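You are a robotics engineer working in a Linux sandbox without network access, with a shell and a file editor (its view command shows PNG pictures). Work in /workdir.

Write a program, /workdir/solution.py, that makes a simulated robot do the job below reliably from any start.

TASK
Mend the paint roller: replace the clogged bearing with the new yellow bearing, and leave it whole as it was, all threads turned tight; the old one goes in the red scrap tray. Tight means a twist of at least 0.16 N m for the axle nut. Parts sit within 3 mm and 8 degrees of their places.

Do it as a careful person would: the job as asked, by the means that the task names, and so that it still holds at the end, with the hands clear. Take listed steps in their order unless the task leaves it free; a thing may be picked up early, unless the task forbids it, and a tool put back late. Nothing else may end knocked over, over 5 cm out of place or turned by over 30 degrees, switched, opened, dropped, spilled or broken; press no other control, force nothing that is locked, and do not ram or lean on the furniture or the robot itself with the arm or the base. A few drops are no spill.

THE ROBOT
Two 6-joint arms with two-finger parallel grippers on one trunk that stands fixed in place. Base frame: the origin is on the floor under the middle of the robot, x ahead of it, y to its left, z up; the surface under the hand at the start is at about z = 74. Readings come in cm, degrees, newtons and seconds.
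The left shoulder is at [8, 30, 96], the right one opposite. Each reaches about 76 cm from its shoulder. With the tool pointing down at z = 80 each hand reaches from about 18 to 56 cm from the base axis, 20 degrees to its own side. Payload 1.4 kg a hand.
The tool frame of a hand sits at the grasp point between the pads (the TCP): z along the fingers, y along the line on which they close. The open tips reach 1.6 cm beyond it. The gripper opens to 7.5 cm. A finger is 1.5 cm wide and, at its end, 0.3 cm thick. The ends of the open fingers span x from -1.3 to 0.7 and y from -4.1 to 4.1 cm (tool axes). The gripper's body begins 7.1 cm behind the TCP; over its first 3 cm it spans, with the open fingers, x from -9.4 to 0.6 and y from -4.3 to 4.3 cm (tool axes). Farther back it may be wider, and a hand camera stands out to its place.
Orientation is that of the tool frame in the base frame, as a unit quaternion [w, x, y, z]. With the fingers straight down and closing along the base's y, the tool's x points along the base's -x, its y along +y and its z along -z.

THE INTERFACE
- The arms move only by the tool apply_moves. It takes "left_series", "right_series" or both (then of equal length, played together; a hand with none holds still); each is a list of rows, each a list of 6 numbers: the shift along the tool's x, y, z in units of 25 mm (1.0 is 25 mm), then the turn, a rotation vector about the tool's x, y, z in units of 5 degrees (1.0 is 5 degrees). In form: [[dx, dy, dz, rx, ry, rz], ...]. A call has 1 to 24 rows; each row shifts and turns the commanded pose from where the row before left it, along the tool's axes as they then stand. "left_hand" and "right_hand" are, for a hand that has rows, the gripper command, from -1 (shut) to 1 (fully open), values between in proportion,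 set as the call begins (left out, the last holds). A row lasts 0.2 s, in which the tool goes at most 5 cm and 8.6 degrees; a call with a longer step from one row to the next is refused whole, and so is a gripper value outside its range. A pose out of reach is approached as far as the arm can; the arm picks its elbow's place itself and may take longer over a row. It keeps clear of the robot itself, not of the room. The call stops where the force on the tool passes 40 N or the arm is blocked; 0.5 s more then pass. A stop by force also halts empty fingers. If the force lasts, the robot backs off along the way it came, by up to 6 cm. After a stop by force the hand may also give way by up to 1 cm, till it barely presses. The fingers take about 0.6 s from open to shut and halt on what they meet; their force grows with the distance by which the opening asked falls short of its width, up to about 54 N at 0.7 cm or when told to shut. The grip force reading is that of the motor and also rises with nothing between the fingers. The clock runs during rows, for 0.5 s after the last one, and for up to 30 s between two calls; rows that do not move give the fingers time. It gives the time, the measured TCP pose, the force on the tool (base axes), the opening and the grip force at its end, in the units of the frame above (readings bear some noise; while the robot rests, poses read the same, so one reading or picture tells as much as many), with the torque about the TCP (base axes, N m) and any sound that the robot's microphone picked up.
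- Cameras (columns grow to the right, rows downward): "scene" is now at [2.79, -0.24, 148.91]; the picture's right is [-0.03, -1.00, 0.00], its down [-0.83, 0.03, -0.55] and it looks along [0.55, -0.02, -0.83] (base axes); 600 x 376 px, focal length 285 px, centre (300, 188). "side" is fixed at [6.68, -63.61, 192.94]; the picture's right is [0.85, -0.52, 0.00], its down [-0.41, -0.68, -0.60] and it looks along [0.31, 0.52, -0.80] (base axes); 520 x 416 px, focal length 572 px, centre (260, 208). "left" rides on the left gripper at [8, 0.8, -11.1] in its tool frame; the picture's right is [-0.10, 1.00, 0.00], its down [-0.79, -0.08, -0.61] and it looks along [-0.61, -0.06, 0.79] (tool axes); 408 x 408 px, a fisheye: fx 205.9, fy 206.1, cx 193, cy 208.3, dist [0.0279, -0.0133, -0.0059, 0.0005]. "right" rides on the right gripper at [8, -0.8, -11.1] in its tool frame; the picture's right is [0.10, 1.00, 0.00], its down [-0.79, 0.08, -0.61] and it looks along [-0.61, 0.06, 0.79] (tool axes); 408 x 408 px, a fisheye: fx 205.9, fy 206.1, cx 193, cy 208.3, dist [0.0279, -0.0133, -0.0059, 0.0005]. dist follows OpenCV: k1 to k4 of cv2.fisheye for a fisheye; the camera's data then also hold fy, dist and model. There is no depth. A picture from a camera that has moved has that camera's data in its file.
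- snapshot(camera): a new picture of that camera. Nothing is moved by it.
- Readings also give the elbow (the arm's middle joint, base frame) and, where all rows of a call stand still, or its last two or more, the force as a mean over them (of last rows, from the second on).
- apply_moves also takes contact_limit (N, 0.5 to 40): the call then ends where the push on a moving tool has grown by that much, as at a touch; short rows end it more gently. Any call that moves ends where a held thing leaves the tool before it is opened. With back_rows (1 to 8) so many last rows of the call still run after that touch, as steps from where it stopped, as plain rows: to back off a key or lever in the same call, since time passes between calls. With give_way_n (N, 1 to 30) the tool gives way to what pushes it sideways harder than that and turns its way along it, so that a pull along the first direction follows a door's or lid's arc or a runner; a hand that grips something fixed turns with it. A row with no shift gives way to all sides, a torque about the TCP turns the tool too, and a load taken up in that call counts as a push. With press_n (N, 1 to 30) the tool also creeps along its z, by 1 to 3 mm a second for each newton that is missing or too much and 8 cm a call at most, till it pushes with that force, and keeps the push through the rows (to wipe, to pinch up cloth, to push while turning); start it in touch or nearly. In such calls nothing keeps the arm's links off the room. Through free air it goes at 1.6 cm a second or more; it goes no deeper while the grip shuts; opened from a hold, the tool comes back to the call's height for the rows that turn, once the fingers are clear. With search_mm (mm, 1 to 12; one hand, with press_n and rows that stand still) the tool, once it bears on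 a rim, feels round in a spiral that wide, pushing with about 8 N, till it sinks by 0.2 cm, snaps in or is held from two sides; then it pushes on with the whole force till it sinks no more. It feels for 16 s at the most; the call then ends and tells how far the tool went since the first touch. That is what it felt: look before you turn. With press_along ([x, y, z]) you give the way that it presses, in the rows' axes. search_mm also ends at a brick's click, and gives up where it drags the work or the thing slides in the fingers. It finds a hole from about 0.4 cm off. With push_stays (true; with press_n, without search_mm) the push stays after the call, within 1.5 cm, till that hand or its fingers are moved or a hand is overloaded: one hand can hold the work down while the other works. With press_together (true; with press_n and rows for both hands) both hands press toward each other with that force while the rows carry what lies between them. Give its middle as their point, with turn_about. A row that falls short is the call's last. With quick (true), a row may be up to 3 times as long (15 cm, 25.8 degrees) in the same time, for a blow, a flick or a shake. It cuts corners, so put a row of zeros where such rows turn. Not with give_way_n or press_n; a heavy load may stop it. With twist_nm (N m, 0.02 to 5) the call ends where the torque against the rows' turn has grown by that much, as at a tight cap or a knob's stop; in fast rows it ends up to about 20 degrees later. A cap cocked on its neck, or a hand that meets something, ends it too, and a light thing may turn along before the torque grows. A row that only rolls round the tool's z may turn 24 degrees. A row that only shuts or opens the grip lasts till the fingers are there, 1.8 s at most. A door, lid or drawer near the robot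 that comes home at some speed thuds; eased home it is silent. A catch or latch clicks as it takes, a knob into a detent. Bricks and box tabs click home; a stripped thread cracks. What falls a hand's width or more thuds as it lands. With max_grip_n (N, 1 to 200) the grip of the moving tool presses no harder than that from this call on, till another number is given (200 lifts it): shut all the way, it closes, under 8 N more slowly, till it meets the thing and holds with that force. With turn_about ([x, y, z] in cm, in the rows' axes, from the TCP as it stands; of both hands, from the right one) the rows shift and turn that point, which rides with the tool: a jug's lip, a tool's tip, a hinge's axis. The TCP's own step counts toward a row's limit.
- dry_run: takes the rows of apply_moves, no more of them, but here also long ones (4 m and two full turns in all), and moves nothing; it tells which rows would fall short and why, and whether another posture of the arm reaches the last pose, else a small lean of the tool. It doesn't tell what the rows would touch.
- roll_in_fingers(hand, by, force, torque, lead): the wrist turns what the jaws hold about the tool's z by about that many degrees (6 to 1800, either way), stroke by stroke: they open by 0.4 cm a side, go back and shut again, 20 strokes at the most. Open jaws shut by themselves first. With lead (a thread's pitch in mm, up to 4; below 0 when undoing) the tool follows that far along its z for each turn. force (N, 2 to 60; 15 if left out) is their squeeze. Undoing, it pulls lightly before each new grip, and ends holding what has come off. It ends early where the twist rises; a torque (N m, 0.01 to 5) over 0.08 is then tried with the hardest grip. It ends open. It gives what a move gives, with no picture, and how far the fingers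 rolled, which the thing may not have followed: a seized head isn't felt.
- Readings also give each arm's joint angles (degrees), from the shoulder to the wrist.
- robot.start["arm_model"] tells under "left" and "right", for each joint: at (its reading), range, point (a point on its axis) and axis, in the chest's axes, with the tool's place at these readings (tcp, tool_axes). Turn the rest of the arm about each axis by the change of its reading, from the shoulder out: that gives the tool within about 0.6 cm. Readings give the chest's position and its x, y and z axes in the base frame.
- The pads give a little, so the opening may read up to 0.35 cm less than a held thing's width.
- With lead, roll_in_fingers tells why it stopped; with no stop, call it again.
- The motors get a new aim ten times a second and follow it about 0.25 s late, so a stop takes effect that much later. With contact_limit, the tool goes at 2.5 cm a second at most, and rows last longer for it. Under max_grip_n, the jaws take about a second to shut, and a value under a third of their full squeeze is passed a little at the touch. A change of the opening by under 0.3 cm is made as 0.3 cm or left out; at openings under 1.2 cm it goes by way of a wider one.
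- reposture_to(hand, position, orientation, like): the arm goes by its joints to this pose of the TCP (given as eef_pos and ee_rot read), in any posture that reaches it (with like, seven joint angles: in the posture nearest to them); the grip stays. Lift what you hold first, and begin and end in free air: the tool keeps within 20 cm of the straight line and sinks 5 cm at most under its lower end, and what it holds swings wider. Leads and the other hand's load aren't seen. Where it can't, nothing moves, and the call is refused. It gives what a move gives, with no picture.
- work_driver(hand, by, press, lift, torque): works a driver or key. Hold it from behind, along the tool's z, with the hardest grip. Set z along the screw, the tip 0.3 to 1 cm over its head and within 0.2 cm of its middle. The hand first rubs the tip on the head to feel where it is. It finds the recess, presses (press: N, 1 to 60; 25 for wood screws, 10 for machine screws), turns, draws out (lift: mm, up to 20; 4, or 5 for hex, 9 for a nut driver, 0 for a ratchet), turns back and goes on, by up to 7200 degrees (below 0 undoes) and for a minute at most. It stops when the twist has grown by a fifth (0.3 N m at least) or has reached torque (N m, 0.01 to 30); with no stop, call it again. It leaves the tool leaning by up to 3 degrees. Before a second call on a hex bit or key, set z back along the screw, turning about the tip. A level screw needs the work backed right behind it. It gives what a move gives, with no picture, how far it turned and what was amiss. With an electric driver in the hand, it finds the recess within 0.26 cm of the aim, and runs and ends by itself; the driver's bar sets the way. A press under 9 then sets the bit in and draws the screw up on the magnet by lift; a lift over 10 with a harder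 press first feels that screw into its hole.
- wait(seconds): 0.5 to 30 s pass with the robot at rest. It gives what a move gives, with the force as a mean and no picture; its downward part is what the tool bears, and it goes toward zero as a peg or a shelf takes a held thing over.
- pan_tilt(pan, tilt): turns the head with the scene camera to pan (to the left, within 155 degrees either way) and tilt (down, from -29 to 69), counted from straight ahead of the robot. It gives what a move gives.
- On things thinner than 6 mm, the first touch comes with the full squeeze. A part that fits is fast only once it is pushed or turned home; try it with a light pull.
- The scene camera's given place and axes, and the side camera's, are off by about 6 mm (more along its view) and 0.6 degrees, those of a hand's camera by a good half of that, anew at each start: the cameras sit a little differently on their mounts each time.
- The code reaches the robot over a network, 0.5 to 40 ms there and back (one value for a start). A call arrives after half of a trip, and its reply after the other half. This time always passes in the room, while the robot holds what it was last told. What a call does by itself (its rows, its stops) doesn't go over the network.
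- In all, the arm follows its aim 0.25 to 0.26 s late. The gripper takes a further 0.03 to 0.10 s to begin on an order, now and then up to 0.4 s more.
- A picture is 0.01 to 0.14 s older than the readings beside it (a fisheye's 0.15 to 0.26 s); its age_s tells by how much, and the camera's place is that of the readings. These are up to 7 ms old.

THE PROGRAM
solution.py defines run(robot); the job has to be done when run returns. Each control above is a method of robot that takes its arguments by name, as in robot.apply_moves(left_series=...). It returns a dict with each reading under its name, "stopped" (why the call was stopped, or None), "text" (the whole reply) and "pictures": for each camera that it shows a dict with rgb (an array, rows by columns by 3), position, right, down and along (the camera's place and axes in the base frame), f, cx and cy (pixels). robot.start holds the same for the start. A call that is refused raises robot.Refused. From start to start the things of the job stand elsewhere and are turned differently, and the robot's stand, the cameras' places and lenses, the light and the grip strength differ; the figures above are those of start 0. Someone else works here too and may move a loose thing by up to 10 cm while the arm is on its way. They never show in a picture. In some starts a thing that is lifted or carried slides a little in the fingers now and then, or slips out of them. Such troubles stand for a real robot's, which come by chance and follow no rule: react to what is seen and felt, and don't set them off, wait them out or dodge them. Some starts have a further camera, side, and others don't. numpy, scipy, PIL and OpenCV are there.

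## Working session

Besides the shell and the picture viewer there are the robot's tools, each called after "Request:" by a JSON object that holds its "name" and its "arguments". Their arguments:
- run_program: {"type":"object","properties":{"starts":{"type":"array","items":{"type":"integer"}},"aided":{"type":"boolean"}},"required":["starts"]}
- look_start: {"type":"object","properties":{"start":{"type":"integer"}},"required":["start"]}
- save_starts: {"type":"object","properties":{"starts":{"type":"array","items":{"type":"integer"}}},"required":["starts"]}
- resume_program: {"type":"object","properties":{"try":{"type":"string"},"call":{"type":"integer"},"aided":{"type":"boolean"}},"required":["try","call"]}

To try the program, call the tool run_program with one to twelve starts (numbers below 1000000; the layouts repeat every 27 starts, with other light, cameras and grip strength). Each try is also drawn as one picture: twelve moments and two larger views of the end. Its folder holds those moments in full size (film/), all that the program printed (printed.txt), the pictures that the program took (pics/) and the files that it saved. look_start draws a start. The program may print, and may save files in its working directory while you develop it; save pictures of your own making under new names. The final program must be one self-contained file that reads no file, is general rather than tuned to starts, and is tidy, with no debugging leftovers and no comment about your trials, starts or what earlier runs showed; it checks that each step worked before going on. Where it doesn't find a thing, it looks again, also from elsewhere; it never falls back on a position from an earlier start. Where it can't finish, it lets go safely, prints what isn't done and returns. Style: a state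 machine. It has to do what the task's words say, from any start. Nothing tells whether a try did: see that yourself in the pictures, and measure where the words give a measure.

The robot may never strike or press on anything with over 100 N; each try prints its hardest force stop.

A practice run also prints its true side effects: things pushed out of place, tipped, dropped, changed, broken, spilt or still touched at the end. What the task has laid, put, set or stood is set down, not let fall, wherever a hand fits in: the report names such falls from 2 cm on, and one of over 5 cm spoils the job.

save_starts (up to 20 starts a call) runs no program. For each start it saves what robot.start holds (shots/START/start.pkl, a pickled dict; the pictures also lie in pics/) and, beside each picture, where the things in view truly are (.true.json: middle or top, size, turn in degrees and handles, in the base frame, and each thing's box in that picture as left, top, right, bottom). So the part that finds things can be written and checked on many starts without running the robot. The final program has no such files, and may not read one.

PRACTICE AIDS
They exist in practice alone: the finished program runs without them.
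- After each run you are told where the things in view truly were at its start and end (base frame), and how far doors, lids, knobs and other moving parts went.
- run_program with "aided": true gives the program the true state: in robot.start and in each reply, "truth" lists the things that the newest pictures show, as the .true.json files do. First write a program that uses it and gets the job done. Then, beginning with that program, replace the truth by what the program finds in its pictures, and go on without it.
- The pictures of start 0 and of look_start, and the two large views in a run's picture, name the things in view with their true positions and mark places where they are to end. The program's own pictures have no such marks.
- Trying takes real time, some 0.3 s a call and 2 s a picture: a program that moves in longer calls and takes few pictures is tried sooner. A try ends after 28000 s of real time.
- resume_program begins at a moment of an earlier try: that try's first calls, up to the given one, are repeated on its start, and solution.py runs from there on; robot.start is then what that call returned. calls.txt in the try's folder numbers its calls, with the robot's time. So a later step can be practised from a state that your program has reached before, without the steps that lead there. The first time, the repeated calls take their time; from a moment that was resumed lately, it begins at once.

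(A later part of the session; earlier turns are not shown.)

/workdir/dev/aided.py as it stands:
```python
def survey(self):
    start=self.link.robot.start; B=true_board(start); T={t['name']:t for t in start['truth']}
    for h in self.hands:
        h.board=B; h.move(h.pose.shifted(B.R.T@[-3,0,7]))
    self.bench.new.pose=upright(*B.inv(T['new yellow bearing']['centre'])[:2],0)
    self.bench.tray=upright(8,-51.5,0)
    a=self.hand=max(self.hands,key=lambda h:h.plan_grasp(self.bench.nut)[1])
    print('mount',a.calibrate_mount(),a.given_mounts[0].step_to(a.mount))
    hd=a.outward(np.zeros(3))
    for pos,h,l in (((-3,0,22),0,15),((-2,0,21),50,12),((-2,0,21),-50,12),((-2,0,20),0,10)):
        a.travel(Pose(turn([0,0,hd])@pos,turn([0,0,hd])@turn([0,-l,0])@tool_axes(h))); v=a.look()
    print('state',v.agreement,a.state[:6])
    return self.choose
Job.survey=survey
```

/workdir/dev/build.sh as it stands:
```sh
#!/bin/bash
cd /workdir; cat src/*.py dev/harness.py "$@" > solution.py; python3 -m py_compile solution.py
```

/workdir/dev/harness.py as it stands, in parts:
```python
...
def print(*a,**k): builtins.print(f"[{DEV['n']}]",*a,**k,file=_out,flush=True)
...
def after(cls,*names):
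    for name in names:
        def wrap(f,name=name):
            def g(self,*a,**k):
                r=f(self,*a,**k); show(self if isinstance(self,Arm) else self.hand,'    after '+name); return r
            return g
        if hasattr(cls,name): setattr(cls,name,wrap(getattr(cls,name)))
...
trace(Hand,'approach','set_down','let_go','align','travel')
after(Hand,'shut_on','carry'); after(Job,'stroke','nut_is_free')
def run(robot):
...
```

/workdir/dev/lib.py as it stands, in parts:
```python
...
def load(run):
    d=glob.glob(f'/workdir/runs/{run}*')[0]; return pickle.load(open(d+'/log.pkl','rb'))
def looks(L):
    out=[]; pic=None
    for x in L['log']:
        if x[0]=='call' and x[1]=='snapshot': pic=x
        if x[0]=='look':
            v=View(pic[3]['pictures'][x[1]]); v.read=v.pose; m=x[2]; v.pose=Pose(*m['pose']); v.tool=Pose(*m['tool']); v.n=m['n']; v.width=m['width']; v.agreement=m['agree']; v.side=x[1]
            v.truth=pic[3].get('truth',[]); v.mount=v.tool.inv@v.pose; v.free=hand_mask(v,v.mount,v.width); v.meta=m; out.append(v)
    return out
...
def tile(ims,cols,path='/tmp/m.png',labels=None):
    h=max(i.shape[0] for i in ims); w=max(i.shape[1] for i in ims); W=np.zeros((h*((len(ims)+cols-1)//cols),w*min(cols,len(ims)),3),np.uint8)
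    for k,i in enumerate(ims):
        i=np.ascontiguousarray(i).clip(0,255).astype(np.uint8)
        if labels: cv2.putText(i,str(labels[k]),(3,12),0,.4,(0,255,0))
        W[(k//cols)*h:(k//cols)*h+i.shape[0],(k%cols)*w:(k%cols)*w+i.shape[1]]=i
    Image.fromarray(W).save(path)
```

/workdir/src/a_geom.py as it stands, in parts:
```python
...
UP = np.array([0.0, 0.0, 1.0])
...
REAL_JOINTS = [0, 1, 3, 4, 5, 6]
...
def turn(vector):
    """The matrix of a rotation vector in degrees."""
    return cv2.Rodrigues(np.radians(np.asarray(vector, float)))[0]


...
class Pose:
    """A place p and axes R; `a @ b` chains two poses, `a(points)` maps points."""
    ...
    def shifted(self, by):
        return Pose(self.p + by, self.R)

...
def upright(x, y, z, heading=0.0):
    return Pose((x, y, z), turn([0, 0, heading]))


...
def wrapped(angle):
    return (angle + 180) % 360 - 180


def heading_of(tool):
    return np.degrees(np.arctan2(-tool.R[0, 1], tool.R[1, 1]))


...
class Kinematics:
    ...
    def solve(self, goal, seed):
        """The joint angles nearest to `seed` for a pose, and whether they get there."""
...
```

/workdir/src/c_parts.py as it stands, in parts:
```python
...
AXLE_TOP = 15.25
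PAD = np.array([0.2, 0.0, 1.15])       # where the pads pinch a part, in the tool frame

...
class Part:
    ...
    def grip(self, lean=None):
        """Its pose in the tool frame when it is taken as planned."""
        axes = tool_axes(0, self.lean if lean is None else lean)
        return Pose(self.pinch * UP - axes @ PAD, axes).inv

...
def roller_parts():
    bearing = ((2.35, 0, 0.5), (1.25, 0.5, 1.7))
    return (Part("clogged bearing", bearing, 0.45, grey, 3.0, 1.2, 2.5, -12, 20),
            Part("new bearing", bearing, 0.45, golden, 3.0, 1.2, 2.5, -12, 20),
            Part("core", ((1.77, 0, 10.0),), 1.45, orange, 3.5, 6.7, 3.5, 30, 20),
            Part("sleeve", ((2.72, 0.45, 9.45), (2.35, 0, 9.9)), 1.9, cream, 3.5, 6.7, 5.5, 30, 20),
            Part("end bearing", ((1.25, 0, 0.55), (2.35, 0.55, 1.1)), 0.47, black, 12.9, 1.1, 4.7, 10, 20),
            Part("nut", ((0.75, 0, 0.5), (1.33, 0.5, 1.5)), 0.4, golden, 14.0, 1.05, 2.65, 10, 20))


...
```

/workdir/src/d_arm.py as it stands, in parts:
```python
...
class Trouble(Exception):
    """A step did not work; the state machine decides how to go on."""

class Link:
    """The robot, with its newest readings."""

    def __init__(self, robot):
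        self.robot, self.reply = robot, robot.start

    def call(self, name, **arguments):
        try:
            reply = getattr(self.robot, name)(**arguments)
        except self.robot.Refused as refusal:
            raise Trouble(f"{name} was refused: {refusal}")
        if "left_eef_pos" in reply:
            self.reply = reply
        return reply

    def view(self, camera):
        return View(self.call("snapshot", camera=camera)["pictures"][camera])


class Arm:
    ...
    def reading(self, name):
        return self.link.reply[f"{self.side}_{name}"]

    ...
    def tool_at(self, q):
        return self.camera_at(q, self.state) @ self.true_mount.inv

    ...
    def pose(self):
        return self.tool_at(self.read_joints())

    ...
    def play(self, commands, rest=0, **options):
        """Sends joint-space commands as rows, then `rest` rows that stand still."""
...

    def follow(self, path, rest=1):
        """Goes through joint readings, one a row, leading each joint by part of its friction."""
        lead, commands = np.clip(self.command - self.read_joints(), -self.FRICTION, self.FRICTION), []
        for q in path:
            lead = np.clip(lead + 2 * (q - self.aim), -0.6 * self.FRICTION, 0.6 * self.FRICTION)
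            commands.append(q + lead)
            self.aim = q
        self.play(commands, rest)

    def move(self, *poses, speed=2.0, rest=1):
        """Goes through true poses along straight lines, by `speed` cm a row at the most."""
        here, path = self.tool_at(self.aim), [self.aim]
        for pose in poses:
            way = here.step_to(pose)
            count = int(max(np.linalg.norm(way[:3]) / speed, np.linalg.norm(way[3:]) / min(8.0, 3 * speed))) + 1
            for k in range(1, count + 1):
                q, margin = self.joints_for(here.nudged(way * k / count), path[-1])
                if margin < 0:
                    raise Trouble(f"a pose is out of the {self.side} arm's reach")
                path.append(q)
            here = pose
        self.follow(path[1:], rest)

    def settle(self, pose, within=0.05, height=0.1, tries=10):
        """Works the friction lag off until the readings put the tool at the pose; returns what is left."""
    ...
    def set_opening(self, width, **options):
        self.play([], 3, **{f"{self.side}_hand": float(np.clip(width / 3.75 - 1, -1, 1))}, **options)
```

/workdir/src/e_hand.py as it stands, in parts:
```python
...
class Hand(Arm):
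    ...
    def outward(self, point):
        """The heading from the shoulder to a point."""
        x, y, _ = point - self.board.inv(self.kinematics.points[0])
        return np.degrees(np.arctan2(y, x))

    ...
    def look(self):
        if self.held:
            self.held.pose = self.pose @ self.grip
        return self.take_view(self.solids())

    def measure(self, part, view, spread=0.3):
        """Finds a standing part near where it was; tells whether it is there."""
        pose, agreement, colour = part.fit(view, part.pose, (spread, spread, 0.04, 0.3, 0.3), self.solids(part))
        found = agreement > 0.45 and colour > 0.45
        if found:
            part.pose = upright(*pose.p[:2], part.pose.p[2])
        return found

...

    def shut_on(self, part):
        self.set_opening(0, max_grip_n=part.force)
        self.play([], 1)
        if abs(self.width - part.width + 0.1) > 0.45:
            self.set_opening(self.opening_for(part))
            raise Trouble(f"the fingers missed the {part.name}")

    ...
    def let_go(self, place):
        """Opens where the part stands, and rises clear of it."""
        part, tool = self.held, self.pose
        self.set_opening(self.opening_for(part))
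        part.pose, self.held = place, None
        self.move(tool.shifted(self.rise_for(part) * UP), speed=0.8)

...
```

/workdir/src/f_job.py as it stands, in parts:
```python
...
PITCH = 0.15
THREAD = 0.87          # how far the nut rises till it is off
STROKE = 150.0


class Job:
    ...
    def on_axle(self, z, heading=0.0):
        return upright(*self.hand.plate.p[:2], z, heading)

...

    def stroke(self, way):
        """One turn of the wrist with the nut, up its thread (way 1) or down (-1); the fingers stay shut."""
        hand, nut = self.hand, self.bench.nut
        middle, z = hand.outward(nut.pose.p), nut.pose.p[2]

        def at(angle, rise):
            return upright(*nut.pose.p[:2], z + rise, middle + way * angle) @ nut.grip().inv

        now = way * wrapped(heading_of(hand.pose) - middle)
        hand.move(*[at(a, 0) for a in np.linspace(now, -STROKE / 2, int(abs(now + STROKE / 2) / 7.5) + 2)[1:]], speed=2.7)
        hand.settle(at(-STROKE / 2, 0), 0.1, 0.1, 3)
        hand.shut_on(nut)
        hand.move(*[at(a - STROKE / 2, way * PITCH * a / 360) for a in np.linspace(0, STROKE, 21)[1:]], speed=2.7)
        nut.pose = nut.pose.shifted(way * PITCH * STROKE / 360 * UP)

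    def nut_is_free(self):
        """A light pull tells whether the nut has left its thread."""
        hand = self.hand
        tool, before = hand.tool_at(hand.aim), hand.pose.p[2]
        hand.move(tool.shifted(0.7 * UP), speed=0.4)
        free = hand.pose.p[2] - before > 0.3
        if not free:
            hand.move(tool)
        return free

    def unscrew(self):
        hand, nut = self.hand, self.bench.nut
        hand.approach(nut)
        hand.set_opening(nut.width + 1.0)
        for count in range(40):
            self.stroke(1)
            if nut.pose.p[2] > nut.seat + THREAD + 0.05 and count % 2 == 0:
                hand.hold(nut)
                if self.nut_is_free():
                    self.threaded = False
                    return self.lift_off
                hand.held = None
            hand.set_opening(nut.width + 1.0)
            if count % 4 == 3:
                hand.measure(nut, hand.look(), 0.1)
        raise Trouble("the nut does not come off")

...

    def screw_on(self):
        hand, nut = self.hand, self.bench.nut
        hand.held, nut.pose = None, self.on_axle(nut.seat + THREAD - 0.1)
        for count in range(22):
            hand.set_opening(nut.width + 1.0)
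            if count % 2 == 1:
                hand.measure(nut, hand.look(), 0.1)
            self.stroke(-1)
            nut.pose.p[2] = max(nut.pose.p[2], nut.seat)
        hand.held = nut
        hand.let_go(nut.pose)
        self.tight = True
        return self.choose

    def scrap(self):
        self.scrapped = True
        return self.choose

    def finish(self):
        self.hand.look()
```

Request:
{"name": "run_program", "arguments": {"starts": [10], "aided": true}}

```text
start 10: the program ran to its end; ended at 46 s after 41 calls; force stops 0; side effects: none; picture: runs/015_start10/film.png
truly, at the start (base frame, cm): new yellow bearing middle [43.2, 0.7, 75.7], turned 127.0 degrees; short roller sleeve middle [43.0, 23.0, 83.3], turned -90.0 degrees; black end bearing middle [43.0, 23.0, 88.3], turned -90.0 degrees; axle nut middle [43.0, 23.0, 89.7], turned -90.0 degrees; clogged bearing middle [43.0, 23.0, 78.7], turned -90.0 degrees; roller scrap top [51.0, -28.5, 75.3], turned -90.0 degrees; red scrap tray middle [51.0, -28.5, 76.0], turned -90.0 degrees; clamped roller frame middle [50.7, 23.0, 82.6], turned -90.0 degrees; roller work board middle [52.0, -3.0, 74.4], turned -90.0 degrees; wax pot middle [74.7, 32.0, 77.1], turned -90.0 degrees; green touch-up pot middle [74.7, 24.0, 77.5], turned -90.0 degrees
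truly, at the end (base frame, cm): new yellow bearing middle [43.2, 0.7, 75.7], turned 127.0 degrees; short roller sleeve middle [43.0, 23.0, 83.3], turned -90.0 degrees; black end bearing middle [43.0, 23.0, 88.3], turned -90.0 degrees; axle nut middle [43.0, 23.0, 89.7], turned -90.0 degrees; clogged bearing middle [43.0, 23.0, 78.7], turned -90.0 degrees; roller scrap top [51.0, -28.5, 75.3], turned -90.0 degrees; clamped roller frame middle [50.7, 23.0, 82.6], turned -90.0 degrees; red scrap tray middle [51.0, -28.5, 76.0], turned -90.0 degrees; roller work board middle [52.0, -3.0, 74.4], turned -90.0 degrees; green touch-up pot middle [74.7, 24.0, 77.5], turned -90.0 degrees; wax pot middle [74.7, 32.0, 77.1], turned -90.0 degrees; orange touch-up pot middle [84.7, 24.0, 77.5], turned -90.0 degrees; blue touch-up pot middle [84.7, 32.0, 77.5], turned -90.0 degrees; touch-up goods board middle [84.7, 28.0, 74.4], turned -90.0 degrees
```

```bash
cd /workdir && cat runs/015_start10/out.txt
```

```text
[3] mount True [ 0.13  0.22 -0.44  0.16  0.19 -0.05]
[3] travel [-2.95  0.56 22.  ]
[6] travel [-1.97  0.37 21.  ]
[9] travel [-1.97  0.37 21.  ]
[12] travel [-1.97  0.37 20.  ]
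[15] state 0.9723320158102767 [ 0.42 -0.28  0.11  0.5   1.09 -0.35]
[15] unscrew
[15]  approach nut
[16]   travel [-0.    0.   18.67]
[19]      fit nut [-0.06  0.05 14.  ] tilt 0.0 moved [-0.06  0.05 -0.  ] agree 0.81 col 1.00 | err [-0.06  0.05 -0.05] tilt 0 foot 14.0
[23]      fit nut [-0.04  0.04 14.  ] tilt 0.1 moved [ 0.02 -0.01  0.  ] agree 0.86 col 0.91 | err [-0.04  0.04 -0.05] tilt 0 foot 14.0
[40]     after shut_on tcp [-0.19 -0.05 16.41] lag [ 0.  -0.9 -0.1 -0.3 -0.1 -0.5] F [1.3, 0.2, -0.1] T [-0.03, 0.01, 0.04] w 2.6 17.0
[41] STOPPED stopped in row 11 (left hand): the held thing left the tool; the commanded pose is now the measured one
[41] Traceback (most recent call last):
  File "solution.py", line 1189, in run
    Job(robot).run()
    ~~~~~~~~~~~~~~^^
  File "solution.py", line 961, in run
    state = state()
  File "solution.py", line 1166, in g
    try: return f(self,*a,**k)
                ~^^^^^^^^^^^^^
  File "solution.py", line 1028, in unscrew
    self.stroke(1)
    ~~~~~~~~~~~^^^
  File "solution.py", line 1174, in g
    r=f(self,*a,**k); show(self if isinstance(self,Arm) else self.hand,'    after '+name); return r
  File "solution.py", line 1010, in stroke
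    hand.move(*[at(a - STROKE / 2, way * PITCH * a / 360) for a in np.linspace(0, STROKE, 21)[1:]], speed=2.7)
    ~~~~~~~~~^^^^^^^^^^^^^^^^^^^^^^^^^^^^^^^^^^^^^^^^^^^^^^^^^^^^^^^^^^^^^^^^^^^^^^^^^^^^^^^^^^^^^^^^^^^^^^^^^
  File "solution.py", line 684, in move
    self.follow(path[1:], rest)
    ~~~~~~~~~~~^^^^^^^^^^^^^^^^
  File "solution.py", line 670, in follow
    self.play(commands, rest)
    ~~~~~~~~~^^^^^^^^^^^^^^^^
  File "solution.py", line 661, in play
    raise Trouble(f"the {self.side} arm was stopped: {reply['stopped']}")
<run_path>.Trouble: the left arm was stopped: stopped in row 11 (left hand): the held thing left the tool; the commanded pose is now the measured one
```

```bash
cd /workdir && cat > /tmp/t.py <<'E'
exec(open('/workdir/dev/lib.py').read())
L=load('015')
C=[x for x in L['log'] if x[0]=='call']
for x in C[-3:]:
    print(x[1],{k:(len(v) if isinstance(v,list) else v) for k,v in x[2].items()}); print('\n'.join(l for l in x[3]['text'].split('\n') if not l.startswith(('right','chest','head'))))
V=looks(L)
tile([v.rgb[130:330,100:300].repeat(2,0).repeat(2,1) for v in V[-2:]],2)
E
python3 /tmp/t.py; ls runs/015_start10/film
```

```text
apply_moves {'left_series': 3, 'left_hand': -1.0, 'max_grip_n': 20}
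clock: 42.0
left_eef_pos: [42.96, 22.91, 91.18]
left_ee_rot: [0.072, 0.67, 0.735, -0.067]
left_wrist_force: [1.2, -0.5, 0.3]
left_mean force: [0.12, 0.26, -0.79]
left_ft_torque: [-0.03, 0.02, 0.03]
left_width: 2.6
left_finger_force: 16.5
left_joint angles: [12.4, 23.9, 0.0, 89.9, 62.8, 79.2, -72.0]
left_elbow: [18.4, 27.3, 120.12]
left joints allow a turn about the tool's z of: [40.0, -200.0]
apply_moves {'left_series': 1}
clock: 42.7
left_eef_pos: [42.96, 22.91, 91.18]
left_ee_rot: [0.072, 0.67, 0.735, -0.067]
left_wrist_force: [1.3, 0.2, -0.1]
left_mean force: [1.03, 0.13, -0.05]
left_ft_torque: [-0.03, 0.01, 0.04]
left_width: 2.6
left_finger_force: 17.0
left_joint angles: [12.4, 23.9, 0.0, 89.9, 62.8, 79.2, -72.0]
left_elbow: [18.4, 27.3, 120.12]
left joints allow a turn about the tool's z of: [40.0, -200.0]
apply_moves {'left_series': 21}
clock: 46.1
left_eef_pos: [45.09, 22.82, 91.5]
left_ee_rot: [0.128, 0.078, 0.989, -0.015]
left_wrist_force: [-0.2, 0.2, 0.7]
left_ft_torque: [-0.01, -0.04, 0.0]
left_width: 0.0
left_finger_force: 25.5
left_joint angles: [10.2, 24.6, 0.0, 88.7, 52.0, 89.7, 1.1]
left_elbow: [18.81, 27.68, 120.0]
left joints allow a turn about the tool's z of: [120.0, -120.0]
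stopped in row 11 (left hand): the held thing left the tool; the commanded pose is now the measured one
00_0s.png
01_6s.png
02_6s.png
03_15s.png
04_20s.png
05_26s.png
06_26s.png
07_31s.png
08_38s.png
09_46s.png
10_46s.png
11_46s.png
```

View /workdir/runs/015_start10/film.png

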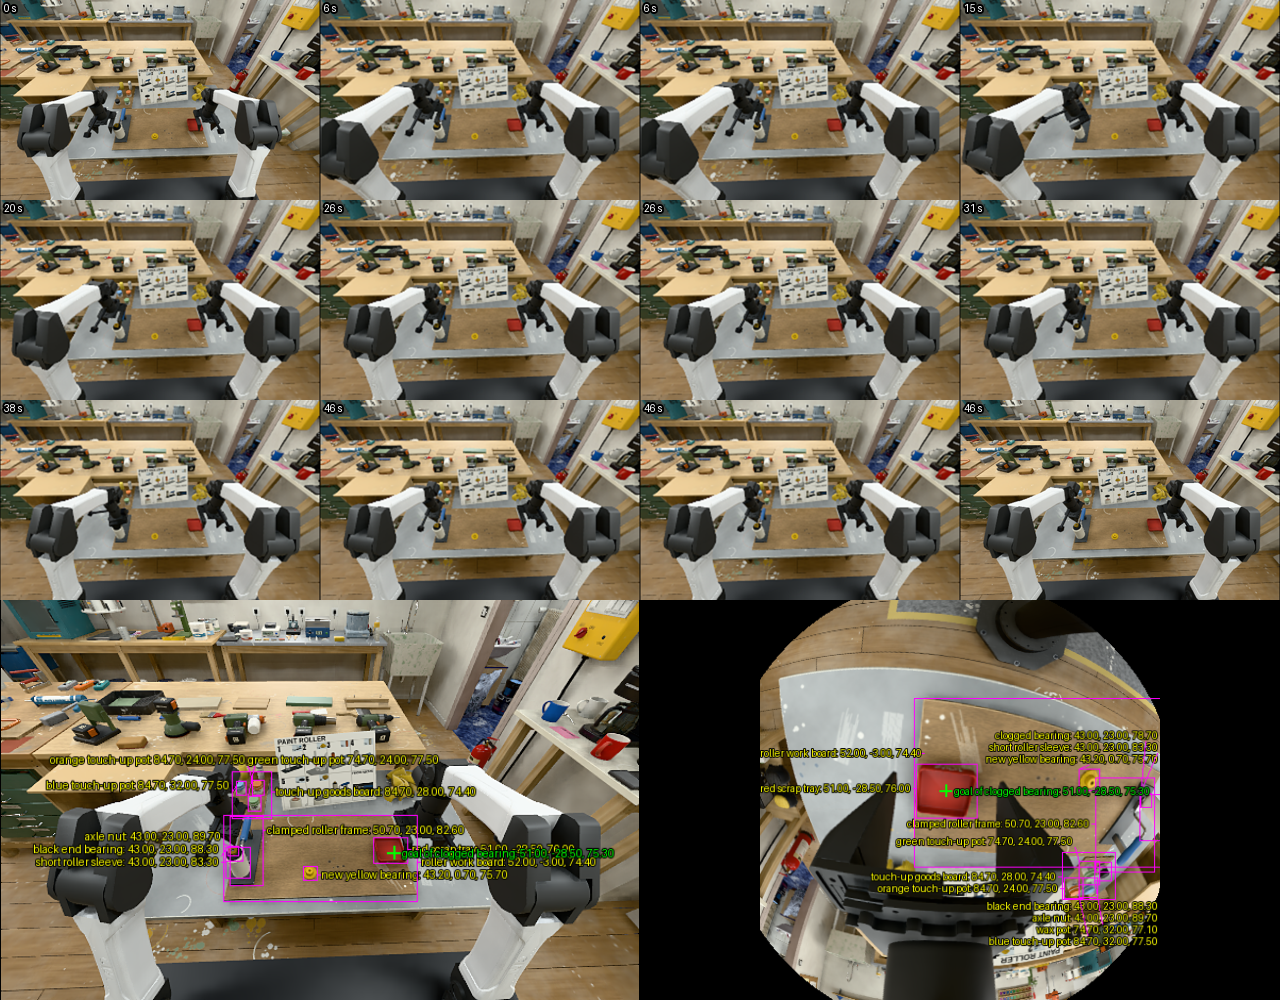

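```bash
cd /workdir
python3 - <<'E'
s=open('src/c_parts.py').read()
s=s.replace("PAD = np.array([0.2, 0.0, 1.15]) ","PAD = np.array([0.05, 0.0, 1.15])")
s=s.replace("12.9, 1.1, 4.7, 10","12.9, 1.13, 4.7, 10").replace("14.0, 1.05, 2.65, 10","14.0, 0.92, 2.65, 10")
open('src/c_parts.py','w').write(s)
s=open('src/d_arm.py').read()
s=s.replace('''class Link:''','''class Stopped(Trouble):
    """The robot ended a move early."""


class Link:''')
s=s.replace('raise Trouble(f"the {self.side} arm was stopped','raise Stopped(f"the {self.side} arm was stopped')
s=s.replace("def follow(self, path, rest=1):","def follow(self, path, rest=1, **options):").replace("        self.play(commands, rest)\n","        self.play(commands, rest, **options)\n")
s=s.replace("def move(self, *poses, speed=2.0, rest=1):","def move(self, *poses, speed=2.0, rest=1, **options):").replace("self.follow(path[1:], rest)","self.follow(path[1:], rest, **options)")
open('src/d_arm.py','w').write(s)
s=open('src/e_hand.py').read()
s=s.replace('''    def shut_on(self, part):
        self.set_opening(0, max_grip_n=part.force)''','''    def shut_on(self, part, force=None):
        self.set_opening(0, max_grip_n=force or part.force)''')
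open('src/e_hand.py','w').write(s)
s=open('src/f_job.py').read()
a=s.index('    def stroke(self'); b=s.index('    def nut_is_free')
s=s[:a]+'''    def turn_wrist(self, to, rise=0.0, step=7.5, **options):
        """Turns the hand about the nut to an angle from the middle of its range, in rows of `step` degrees."""
        hand, nut = self.hand, self.bench.nut
        middle = hand.outward(nut.pose.p)
        now = wrapped(heading_of(hand.tool_at(hand.aim)) - middle)
        poses = [upright(*nut.pose.p + k * rise * UP, middle + now + k * (to - now)) @ nut.grip().inv
                 for k in np.linspace(0, 1, int(abs(to - now) / step) + 2)[1:]]
        hand.move(*poses, speed=2.7, **options)
        return poses[-1]

    def regrip_nut(self, angle, force):
        hand, nut = self.hand, self.bench.nut
        hand.set_opening(nut.width + 1.0)
        hand.settle(self.turn_wrist(angle), 0.1, 0.1, 3)
        hand.shut_on(nut, force)

'''+s[b:]
s=s.replace('''        hand.set_opening(nut.width + 1.0)
        for count in range(40):
            self.stroke(1)
''','''        for count in range(40):
            self.regrip_nut(-STROKE / 2, 50)
            self.turn_wrist(STROKE / 2, RISE)
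            nut.pose = nut.pose.shifted(RISE * UP)
''').replace('''            hand.set_opening(nut.width + 1.0)
            if count % 4 == 3:
                hand.measure(nut, hand.look(), 0.1)
''','''            if count % 4 == 3:
                hand.measure(nut, hand.look(), 0.1)
''').replace("STROKE = 150.0\n","STROKE = 150.0\nRISE = PITCH * STROKE / 360\n")
a=s.index('    def screw_on(self'); b=s.index('    def scrap')
s=s[:a]+'''    def screw_on(self):
        hand, nut = self.hand, self.bench.nut
        hand.held, nut.pose = None, self.on_axle(nut.seat + THREAD - 0.1)
        for count in range(22):
            if count:
                self.regrip_nut(STROKE / 2, 15)
            try:
                self.turn_wrist(-STROKE / 2, -RISE, 5.0, twist_nm=0.12)
            except Stopped:
                break
            nut.pose.p[2] = max(nut.pose.p[2] - RISE, nut.seat)
            hand.measure(nut, hand.look(), 0.1)
        hand.measure(nut, hand.look(), 0.1)
        self.regrip_nut(20, 50)
        for angle in range(19, -20, -1):
            self.turn_wrist(angle)
            if abs(hand.reading("ft_torque")[2]) > 0.45:
                break
        hand.held = nut
        hand.let_go(nut.pose)
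        self.tight = True
        return self.choose

'''+s[b:]
open('src/f_job.py','w').write(s)
s=open('dev/harness.py').read()
s=s.replace("after(Job,'stroke','nut_is_free')","after(Job,'turn_wrist','nut_is_free')")
open('dev/harness.py','w').write(s)
E
dev/build.sh dev/aided.py
```

```text
(no output)
```

Request:
{"name": "run_program", "arguments": {"starts": [10], "aided": true}}

```text
start 10: the program ran to its end; ended at 332 s after 207 calls; force stops 0; side effects: none; picture: runs/016_start10/film.png
truly, at the start (base frame, cm): new yellow bearing middle [43.2, 0.7, 75.7], turned 127.0 degrees; short roller sleeve middle [43.0, 23.0, 83.3], turned -90.0 degrees; black end bearing middle [43.0, 23.0, 88.3], turned -90.0 degrees; axle nut middle [43.0, 23.0, 89.7], turned -90.0 degrees; clogged bearing middle [43.0, 23.0, 78.7], turned -90.0 degrees; roller scrap top [51.0, -28.5, 75.3], turned -90.0 degrees; red scrap tray middle [51.0, -28.5, 76.0], turned -90.0 degrees; clamped roller frame middle [50.7, 23.0, 82.6], turned -90.0 degrees; roller work board middle [52.0, -3.0, 74.4], turned -90.0 degrees; wax pot middle [74.7, 32.0, 77.1], turned -90.0 degrees; green touch-up pot middle [74.7, 24.0, 77.5], turned -90.0 degrees
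truly, at the end (base frame, cm): new yellow bearing middle [43.2, 0.7, 75.7], turned 127.0 degrees; orange roller core middle [43.0, 22.7, 83.4], turned -89.0 degrees; short roller sleeve middle [43.0, 22.7, 83.3], turned -89.0 degrees; black end bearing middle [57.8, 12.2, 75.4], turned -144.0 degrees; axle nut middle [45.4, 9.7, 75.6], turned -112.0 degrees; clogged bearing middle [43.0, 22.7, 78.7], turned -89.0 degrees; roller scrap top [51.0, -28.5, 75.3], turned -90.0 degrees; clamped roller frame middle [50.7, 22.8, 82.6], turned -89.0 degrees; red scrap tray middle [51.0, -28.5, 76.0], turned -90.0 degrees; roller work board middle [52.0, -3.0, 74.4], turned -90.0 degrees; green touch-up pot middle [74.7, 24.0, 77.5], turned -90.0 degrees; wax pot middle [74.7, 32.0, 77.1], turned -90.0 degrees; roller leaflet middle [85.4, -7.4, 87.3], turned -82.0 degrees; orange touch-up pot middle [84.7, 24.0, 77.5], turned -90.0 degrees; touch-up goods board middle [84.7, 28.0, 74.4], turned -90.0 degrees; blue touch-up pot middle [84.7, 32.0, 77.5], turned -90.0 degrees
```

```bash
cd /workdir && cut -c1-200 runs/016_start10/out.txt | grep -v '^    \|^  File'
```

```text
[3] mount True [ 0.13  0.22 -0.44  0.15  0.2  -0.05]
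[3] travel [-2.95  0.56 22.  ]
[6] travel [-1.97  0.37 21.  ]
[9] travel [-1.97  0.37 21.  ]
[12] travel [-1.97  0.37 20.  ]
[15] state 0.9722222222222222 [ 0.39 -0.26  0.09  0.55  1.09 -0.36]
[15] unscrew
[15]  approach nut
[16]   travel [-0.15  0.03 18.64]
[19]      fit nut [-0.03  0.04 14.  ] tilt 0.1 moved [-0.03  0.04  0.  ] agree 0.88 col 1.00 | err [-0.03  0.04 -0.05] tilt 0 foot 14.0
[24]      fit nut [-0.03  0.04 14.  ] tilt 0.1 moved [-0.  0.  0.] agree 0.83 col 0.87 | err [-0.03  0.04 -0.05] tilt 0 foot 14.0
[27]     after turn_wrist tcp [-0.12  0.24 15.89] lag [ 0.3  0.1  0.1  0.6 -0.4 -0.6] F [1.3, -0.3, 1.2] T [0.04, -0.07, 0.05] w 3.7 0.0
[32]     after shut_on tcp [-0.25  0.14 16.15] lag [ 0.2 -0.2 -0.2 -0.5 -0.2 -0.6] F [-0.7, 0.5, -0.6] T [-0.07, -0.02, 0.0] w 2.58 46.6
[33]     after turn_wrist tcp [-0.05  0.12 16.19] lag [ 0.1 -0.3 -0.2  0.1  0.3  0.5] F [-0.7, 1.9, -1.1] T [-0.19, -0.24, -0.06] w 2.39 43.8
[35]     after turn_wrist tcp [ 0.08  0.1  16.2 ] lag [ 0.1 -0.4  0.1  0.5 -0.5 -0.6] F [1.6, -0.5, -0.5] T [0.02, -0.02, 0.04] w 3.69 0.0
[39]     after shut_on tcp [-0.25  0.22 16.14] lag [ 0.  -0.5  0.6 -0.1 -0.3 -0.7] F [1.0, -0.5, 0.0] T [0.08, -0.02, 0.06] w 2.56 46.1
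[40]     after turn_wrist tcp [-0.22 -0.05 16.2 ] lag [ 0.  -0.4  0.1  0.3  0.8  0.6] F [-0.6, 1.1, -3.3] T [-0.17, -0.39, -0.04] w 2.56 46.1
[42]     after turn_wrist tcp [-0.1   0.24 16.25] lag [ 0.3 -0.5  0.3  0.2 -0.3 -0.6] F [0.2, 0.0, -0.7] T [0.11, -0.02, 0.07] w 3.67 0.1
[44]     after shut_on tcp [-0.26  0.13 16.27] lag [ 0.1 -0.4  0.3 -0.1 -0.3 -0.5] F [-0.4, 0.8, 0.0] T [-0.05, -0.02, 0.06] w 2.56 46.4
[45]     after turn_wrist tcp [-0.19 -0.08 16.27] lag [-0.2 -0.5  0.1  0.2  0.5  0.7] F [-1.1, 0.5, -0.8] T [-0.2, -0.45, -0.06] w 2.56 45.5
[47]     after turn_wrist tcp [-0.01  0.07 16.33] lag [ 0.  -0.4  0.3  0.4 -0.4 -0.7] F [0.0, 0.8, -0.6] T [0.03, -0.05, 0.03] w 3.67 0.1
[51]     after shut_on tcp [-0.25  0.16 16.32] lag [-0.2 -0.4  0.6 -0.2 -0.4 -0.5] F [-3.8, 0.3, 0.6] T [0.01, -0.15, 0.0] w 2.41 45.3
[52]     after turn_wrist tcp [-0.16 -0.   16.36] lag [ 0.  -0.4  0.3  0.2  0.6  0.6] F [1.3, 0.7, -0.1] T [-0.15, -0.46, -0.04] w 2.41 45.9
[54]      fit nut [-0.1   0.01 14.22] tilt 0.1 moved [-0.07 -0.03 -0.03] agree 0.97 col 1.00 | err [-0.1   0.01 -0.03] tilt 0 foot 14.2
[56]     after turn_wrist tcp [-0.18  0.15 16.27] lag [ 0.2 -0.8  0.5  0.2 -0.4 -0.5] F [0.0, -1.2, -2.1] T [0.06, -0.1, 0.04] w 3.63 0.1
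[58]     after shut_on tcp [-0.23  0.08 16.26] lag [ 0.1 -0.8  0.5  0.1 -0.3 -0.3] F [3.4, 0.0, 0.9] T [0.01, 0.11, 0.04] w 2.56 45.6
[59]     after turn_wrist tcp [-0.27 -0.33 16.27] lag [-0.4 -0.8  0.2  0.3  0.8  0.4] F [-6.0, 1.0, -0.3] T [-0.13, -0.12, -0.11] w 2.56 44.7
[61]     after turn_wrist tcp [-0.24  0.3  16.32] lag [ 0.4 -0.8  0.3  0.  -0.4 -0.3] F [-1.5, 0.8, -1.8] T [0.07, -0.08, 0.05] w 3.67 0.1
[64]     after shut_on tcp [-0.23  0.05 16.44] lag [ 0.2 -0.9  0.6 -0.4 -0.3 -0.3] F [2.4, 0.2, 0.9] T [-0.03, 0.09, 0.02] w 2.58 45.9
[65]     after turn_wrist tcp [-0.22 -0.25 16.48] lag [-0.2 -0.8  0.5  0.2  0.8  0.8] F [0.1, -0.9, -1.4] T [-0.11, -0.29, -0.08] w 2.56 46.2
[67]     after turn_wrist tcp [-0.04  0.15 16.51] lag [ 0.2 -0.7  0.7  0.3 -0.6 -0.7] F [0.5, -0.1, -0.3] T [0.02, -0.07, 0.02] w 3.67 0.1
[69]     after shut_on tcp [-0.27  0.16 16.53] lag [ 0.2 -0.8  0.8 -0.3 -0.4 -0.7] F [-1.5, 1.0, -0.3] T [-0.01, -0.12, 0.03] w 2.43 45.7
[70]     after turn_wrist tcp [-0.23 -0.3  16.56] lag [-0.4 -0.7  0.5  0.1  0.7  0.6] F [-1.1, -0.8, -1.4] T [0.0, -0.18, -0.11] w 2.43 44.3
[72]     after turn_wrist tcp [-0.06  0.14 16.55] lag [ 0.1 -0.7  0.6  0.4 -0.6 -0.8] F [-3.1, 0.9, -1.4] T [0.03, -0.06, 0.09] w 3.63 0.1
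[74]     after shut_on tcp [-0.25  0.09 16.58] lag [ 0.  -0.7  0.6 -0.  -0.5 -0.4] F [-0.1, 1.4, 0.0] T [-0.07, 0.0, 0.06] w 2.55 45.5
[75]     after turn_wrist tcp [-0.24 -0.28 16.62] lag [-0.4 -0.7  0.5  0.   0.5  0.2] F [-3.9, 0.5, -0.2] T [-0.28, -0.33, -0.05] w 2.55 45.5
[77]      fit nut [-0.09 -0.01 14.47] tilt 0.1 moved [ 0.01 -0.02 -0.03] agree 0.82 col 1.00 | err [-0.09 -0.01  0.02] tilt 0 foot 14.5
[79]     after turn_wrist tcp [-0.09  0.12 16.71] lag [ 0.1 -0.7  0.8  0.1 -0.6 -0.8] F [0.4, -0.3, -0.4] T [0.0, -0.07, 0.01] w 3.65 0.0
[83]     after shut_on tcp [-0.2   0.06 16.55] lag [-0.  -0.8  1.4 -0.6 -0.5 -0.5] F [1.2, -0.6, 0.0] T [0.02, 0.0, 0.05] w 2.58 46.0
[84]     after turn_wrist tcp [-0.17 -0.27 16.63] lag [-0.4 -0.8  0.4  0.2  0.4  0.3] F [-1.2, -0.1, -1.6] T [-0.12, -0.2, -0.06] w 2.58 46.0
[86]     after turn_wrist tcp [-0.08  0.18 16.81] lag [ 0.1 -0.8  1.  -0.2 -0.8 -0.5] F [-0.7, -0.4, -0.6] T [0.04, -0.07, 0.05] w 3.69 0.0
[90]     after shut_on tcp [-0.18 -0.08 16.52] lag [-0.3 -1.   1.5 -0.7 -0.6 -0.6] F [4.2, -0.7, 0.4] T [0.08, -0.15, 0.05] w 2.43 46.0
[91]     after turn_wrist tcp [-0.14 -0.23 16.58] lag [-0.3 -0.9  0.3  0.4  0.4  0.2] F [-2.3, 0.3, -3.4] T [-0.15, -0.27, -0.1] w 2.41 45.9
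[93]     after turn_wrist tcp [-0.21  0.04 16.77] lag [-0.  -0.9  1.  -0.3 -0.5 -1. ] F [-2.0, -0.2, -2.2] T [0.06, -0.06, 0.03] w 3.63 0.2
[96]     after shut_on tcp [-0.25  0.08 16.79] lag [-0.1 -1.1  1.4 -1.  -0.6 -0.8] F [0.2, 0.2, -0.2] T [0.02, -0.01, 0.06] w 2.55 46.4
[97]     after turn_wrist tcp [-0.31 -0.51 16.83] lag [-0.5 -0.9  0.8 -0.4  1.1  0. ] F [-5.0, 1.4, -1.6] T [-0.29, -0.38, -0.03] w 2.55 46.0
[99]     after turn_wrist tcp [-0.13  0.01 16.87] lag [-0.2 -0.9  1.1 -0.2 -0.8 -0.9] F [-2.9, 0.4, -2.7] T [0.03, -0.06, 0.03] w 3.65 0.0
[104]     after shut_on tcp [-0.2  -0.06 16.87] lag [-0.4 -1.5  1.9 -1.1 -0.3 -0.7] F [4.6, -1.7, -0.2] T [0.02, 0.17, 0.06] w 2.58 46.3
[105]     after turn_wrist tcp [-0.17 -0.29 16.9 ] lag [-0.3 -0.9  0.8 -0.2  0.6  0.2] F [-6.6, 0.7, 0.0] T [-0.23, -0.45, -0.06] w 2.58 47.1
[107]      fit nut [-0.11 -0.12 14.71] tilt 0.1 moved [-0.02 -0.11 -0.04] agree 0.93 col 1.00 | err [-0.11  0.08  0.06] tilt 0 foot 14.7
[109]     after turn_wrist tcp [-0.08  0.02 17.22] lag [ 0.  -0.9  1.7 -0.8 -0.8 -0.7] F [2.9, 0.2, 0.8] T [0.07, 0.02, 0.03] w 3.69 0.1
[113]     after shut_on tcp [-0.21 -0.08 16.76] lag [-0.  -1.3  1.9 -1.3 -0.6 -0.3] F [0.3, 0.4, 0.4] T [0.01, -0.07, -0.01] w 2.43 45.7
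[114]     after turn_wrist tcp [-0.23 -0.42 16.8 ] lag [-0.4 -1.3  1.  -0.4  0.5  0.1] F [-4.1, 0.5, -3.2] T [-0.27, -0.37, -0.07] w 2.43 44.9
[116]     after turn_wrist tcp [ 0.01  0.02 17.02] lag [ 0.1 -1.2  1.6 -0.4 -0.8 -0.8] F [1.6, -0.4, -2.0] T [0.03, -0.03, 0.06] w 3.63 0.1
[121]     after shut_on tcp [-0.23  0.01 16.98] lag [-0.1 -1.5  2.1 -1.6 -0.6 -0.7] F [1.1, 0.4, -0.1] T [0.08, 0.07, 0.05] w 2.56 45.9
[122]     after turn_wrist tcp [-0.32 -0.57 17.03] lag [-0.5 -1.   0.9 -0.5  0.8  0.2] F [-6.5, 0.9, -4.8] T [-0.38, -0.37, -0.04] w 2.55 46.0
[124]     after turn_wrist tcp [-0.14 -0.07 17.24] lag [-0.  -1.   1.6 -0.7 -0.6 -0.9] F [-2.8, 0.4, -2.0] T [0.0, -0.06, 0.02] w 3.65 0.0
[129]     after shut_on tcp [-0.18 -0.04 17.27] lag [-0.4 -1.8  2.1 -1.9 -0.5 -0.7] F [3.7, -0.6, 0.2] T [0.11, 0.12, 0.0] w 2.58 46.2
[130]     after turn_wrist tcp [-0.13 -0.38 17.34] lag [-0.5 -1.1  1.6 -0.9  0.1  0.1] F [-2.1, -0.5, 0.8] T [-0.06, -0.09, -0.02] w 2.56 46.5
[132]      fit nut [-0.09 -0.15 14.91] tilt 0.1 moved [ 0.02 -0.03 -0.03] agree 0.68 col 0.98 | err [-0.09  0.15  0.06] tilt 1 foot 14.8
[133]     after nut_is_free part [ 0.38 -0.24 15.93] lag [-0.5 -1.2  1.8 -1.  -0.1 -0.1] F [1.8, -0.6, -0.2] T [-0.03, 0.03, -0.02] w 2.56 46.4
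[133] lift_off
[134]     after carry part [ 0.85 -0.46 16.33] lag [-0.3 -0.2  1.4 -0.5 -0.1  0.1] F [-5.4, 2.5, -2.5] T [-0.07, -0.03, -0.04] w 2.56 45.8
[136]      fit nut [ 0.94 -0.25 16.36] tilt 0.3 moved [ 0.04  0.04 -0.03] agree 0.71 col 1.00 | err [-0.06  0.15  0.01] tilt 2 foot 16.3
[136]  set_down [  2. -13.   0.]
[136]   travel [  1.75 -12.88   4.98]
[140]      fit nut [  2.21 -12.87   2.63] tilt 1.1 moved [ 0.01 -0.02 -0.03] agree 0.98 col 0.95 | err [ 0.02  0.12 -0.02] tilt 1 foot 2.6
[141]     after carry part [  2.2  -13.05   0.88] lag [ 0.1  0.1  2.3 -2.1 -0.7 -0. ] F [1.1, -0.2, 0.7] T [0.03, 0.04, 0.01] w 2.56 46.3
[141]   align [  2.  -13.    0.5] 0.2 2
[153]      fit nut [  1.98 -12.94   0.71] tilt 0.6 moved [ 0.01 -0.02 -0.02] agree 1.00 col 0.95 | err [-0.02  0.16 -0.04] tilt 1 foot 0.7
[154]     after carry part [  2.28 -13.09   0.39] lag [-0.   0.1  2.  -1.9  0.  -0.2] F [-3.3, 0.9, 0.3] T [-0.02, -0.02, -0.03] w 2.56 46.3
[156]    low board agreement 0.59
[156]      fit nut [  2.35 -13.11   0.45] tilt 0.1 moved [ 0.02 -0.01 -0.01] agree 1.00 col 0.93 | err [0.05 0.08 0.  ] tilt 2 foot 0.4
[156]   let_go [  2.35 -13.11   0.  ]
[160]      fit nut [  2.43 -13.13  -0.01] tilt 0.0 moved [ 0.08 -0.01 -0.01] agree 0.83 col 0.97 | err [0.03 0.17 0.04] tilt 0 foot 0.0
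[160] take_off
[160]  approach end bearing None
[161]   travel [-0.15  0.03 18.39]
[165]      fit end bearing [-0.07 -0.08 12.88] tilt 0.2 moved [-0.07 -0.08 -0.02] agree 0.68 col 0.96 | err [-0.07  0.22  0.03] tilt 0 foot 12.9
[182]      fit end bearing [-0.06 -0.13 12.88] tilt 0.2 moved [ 0.01 -0.05 -0.02] agree 0.63 col 0.97 | err [-0.06  0.17  0.03] tilt 0 foot 12.9
[188]      fit end bearing [-0.08 -0.16 12.86] tilt 0.3 moved [-0.01 -0.03 -0.04] agree 0.62 col 0.98 | err [-0.07  0.14  0.01] tilt 0 foot 12.9
[200]     after shut_on tcp [-0.11 -0.17 15.59] lag [-0.3 -1.5  2.3 -1.6 -0.1 -0.3] F [3.3, -1.6, 0.1] T [-0.02, 0.04, -0.02] w 4.46 16.6
[202]      fit end bearing [-0.05 -0.11 12.87] tilt 0.2 moved [ 0.02  0.05 -0.03] agree 0.55 col 0.99 | err [-0.05  0.09 -0.08] tilt 0 foot 12.9
[202] lift_off
[203]     after carry part [ 0.36 -0.27 16.28] lag [-0.3 -1.8  1.6 -0.9 -0.3 -0.3] F [-0.6, 0.6, -4.0] T [-0.03, -0.08, -0.03] w 4.26 16.4
[205]      fit end bearing [ 0.24 -0.24 16.18] tilt 2.2 moved [-0.13 -0.01 -0.09] agree 0.92 col 0.96 | err [ 0.06  0.05 -0.07] tilt 2 foot 16.1
[205]  set_down [ 10. -14.   0.]
[205]   travel [  9.96 -13.97   5.27]
[207] STOPPED stopped in row 5 (left hand): the held thing left the tool; the commanded pose is now the measured one
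[207] SOUND heard: thud
[207] Traceback (most recent call last):
<run_path>.Stopped: the left arm was stopped: stopped in row 5 (left hand): the held thing left the tool; the commanded pose is now the measured one
```

```bash
cd /workdir && cat > /tmp/t.py <<'E'
exec(open('/workdir/dev/lib.py').read())
def rp(r,side='left'):
    w,x,y,z=r[side+'_ee_rot']; return Pose(r[side+'_eef_pos'],Rotation.from_quat([x,y,z,w]).as_matrix())
for run in ('016','012'):
  L=load(run); K=Kinematics(L['start'],'left')
  for name,qd,rd in (('exact',None,None),('q4',4,None),('q3',3,None),('q5',5,None),('rows3',None,3),('rows2',None,2),('rows4',None,4)):
    C=rp(L['start']); out=[]; q=K.home
    for x in L['log']:
        if x[0]!='call' or x[1]!='apply_moves' or 'left_series' not in x[2]: continue
        if x[3]['stopped']: break
        for row in x[2]['left_series']:
            row=np.array(row)
            if rd: row=row.round(rd)
            C=C@Pose(row[:3]*2.5,turn(row[3:]*5)); C.p=C.p.round(2)
            if qd: C.R=Rotation.from_quat(Rotation.from_matrix(C.R).as_quat().round(qd)).as_matrix()
        q=K.solve(rp(x[3]),np.array(x[3]['left_joint angles'])[REAL_JOINTS])[0]; out.append(K.solve(C,q)[0]-q)
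    out=np.array(out); n=len(out)//4
    print(run,name,*[out[i*n:(i+1)*n].mean(0).round(1) for i in range(4)])
E
python3 /tmp/t.py
```

```text
016 exact [ 0.  -0.2  0.3 -0.1 -0.1 -0.2] [-0.1 -0.9  0.9 -0.3 -0.2 -0.3] [-0.2 -1.3  2.  -1.3 -0.4 -0.3] [-0.3 -1.4  2.6 -1.7 -0.3 -0.3]
016 q4 [-0.  -0.2  0.2 -0.1 -0.1 -0.2] [-0.1 -0.9  0.9 -0.3 -0.2 -0.2] [-0.1 -1.3  2.  -1.3 -0.2 -0. ] [-0.3 -1.3  2.5 -1.7 -0.1 -0. ]
016 q3 [ 0.1 -0.2  0.2  0.  -0.  -0.5] [-0.  -0.3  0.   0.6  0.  -0.4] [-0.  -0.5  1.  -0.2  0.1 -0.4] [-0.1 -1.   2.3 -1.4  0.6  0.1]
016 q5 [ 0.  -0.2  0.3 -0.1 -0.1 -0.2] [-0.1 -0.9  0.9 -0.3 -0.2 -0.3] [-0.2 -1.3  2.  -1.3 -0.4 -0.3] [-0.3 -1.3  2.5 -1.7 -0.3 -0.3]
016 rows3 [-0.  -0.2  0.2 -0.1 -0.1 -0.2] [-0.1 -0.9  0.9 -0.2 -0.2 -0.4] [-0.2 -1.4  2.1 -1.4 -0.4 -0.4] [-0.4 -1.4  2.6 -1.8 -0.4 -0.4]
016 rows2 [-0.1 -0.4  0.4  0.1 -0.4  0. ] [-0.2 -2.2  2.4 -0.5 -0.5  1.5] [-0.  -3.2  4.4 -2.  -0.1  3. ] [-0.4 -3.6  5.7 -2.4  0.2  3. ]
016 rows4 [ 0.  -0.2  0.3 -0.1 -0.1 -0.2] [-0.1 -0.9  0.9 -0.3 -0.2 -0.3] [-0.2 -1.3  2.  -1.3 -0.4 -0.3] [-0.3 -1.4  2.6 -1.7 -0.3 -0.3]
012 exact [ 0.1 -0.8  0.2 -0.3 -0.1 -0.1] [-0.1 -1.2  0.8 -0.7 -0.3 -0.3] [-0.3 -1.3  0.9 -0.7 -0.4 -0.4] [-0.5 -0.7  0.6 -0.5 -0.4 -0.5]
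012 q4 [ 0.1 -0.8  0.2 -0.3 -0.1 -0.1] [-0.1 -1.2  0.9 -0.8 -0.3 -0.2] [-0.3 -1.4  1.1 -1.  -0.3 -0.3] [-0.4 -0.8  0.8 -0.8 -0.2 -0.4]
012 q3 [-0.2 -0.2 -0.8  0.7 -0.8 -0.4] [-0.2 -0.  -0.9  0.9 -0.9 -0.5] [-1.   0.3 -1.4  1.5 -2.2 -2.2] [-0.3  1.1 -2.   2.2 -1.2 -1.7]
012 q5 [ 0.1 -0.8  0.2 -0.3 -0.1 -0.1] [-0.1 -1.2  0.8 -0.7 -0.3 -0.3] [-0.3 -1.3  0.9 -0.7 -0.4 -0.4] [-0.5 -0.7  0.6 -0.5 -0.4 -0.5]
012 rows3 [ 0.1 -0.8  0.2 -0.3 -0.1 -0.1] [-0.1 -1.2  0.8 -0.7 -0.3 -0.3] [-0.3 -1.3  0.9 -0.7 -0.4 -0.5] [-0.4 -0.7  0.6 -0.5 -0.3 -0.6]
012 rows2 [ 0.  -0.5 -0.1 -0.5 -0.1  0.2] [-0.1 -0.3 -0.4 -0.8 -0.3  0.6] [-0.3  0.4 -1.7 -0.3 -0.5  0.9] [-0.6  1.1 -2.3 -0.4 -0.2  1.5]
012 rows4 [ 0.1 -0.8  0.2 -0.3 -0.1 -0.1] [-0.1 -1.2  0.8 -0.7 -0.3 -0.3] [-0.3 -1.3  0.9 -0.7 -0.4 -0.5] [-0.5 -0.7  0.6 -0.5 -0.4 -0.6]
```

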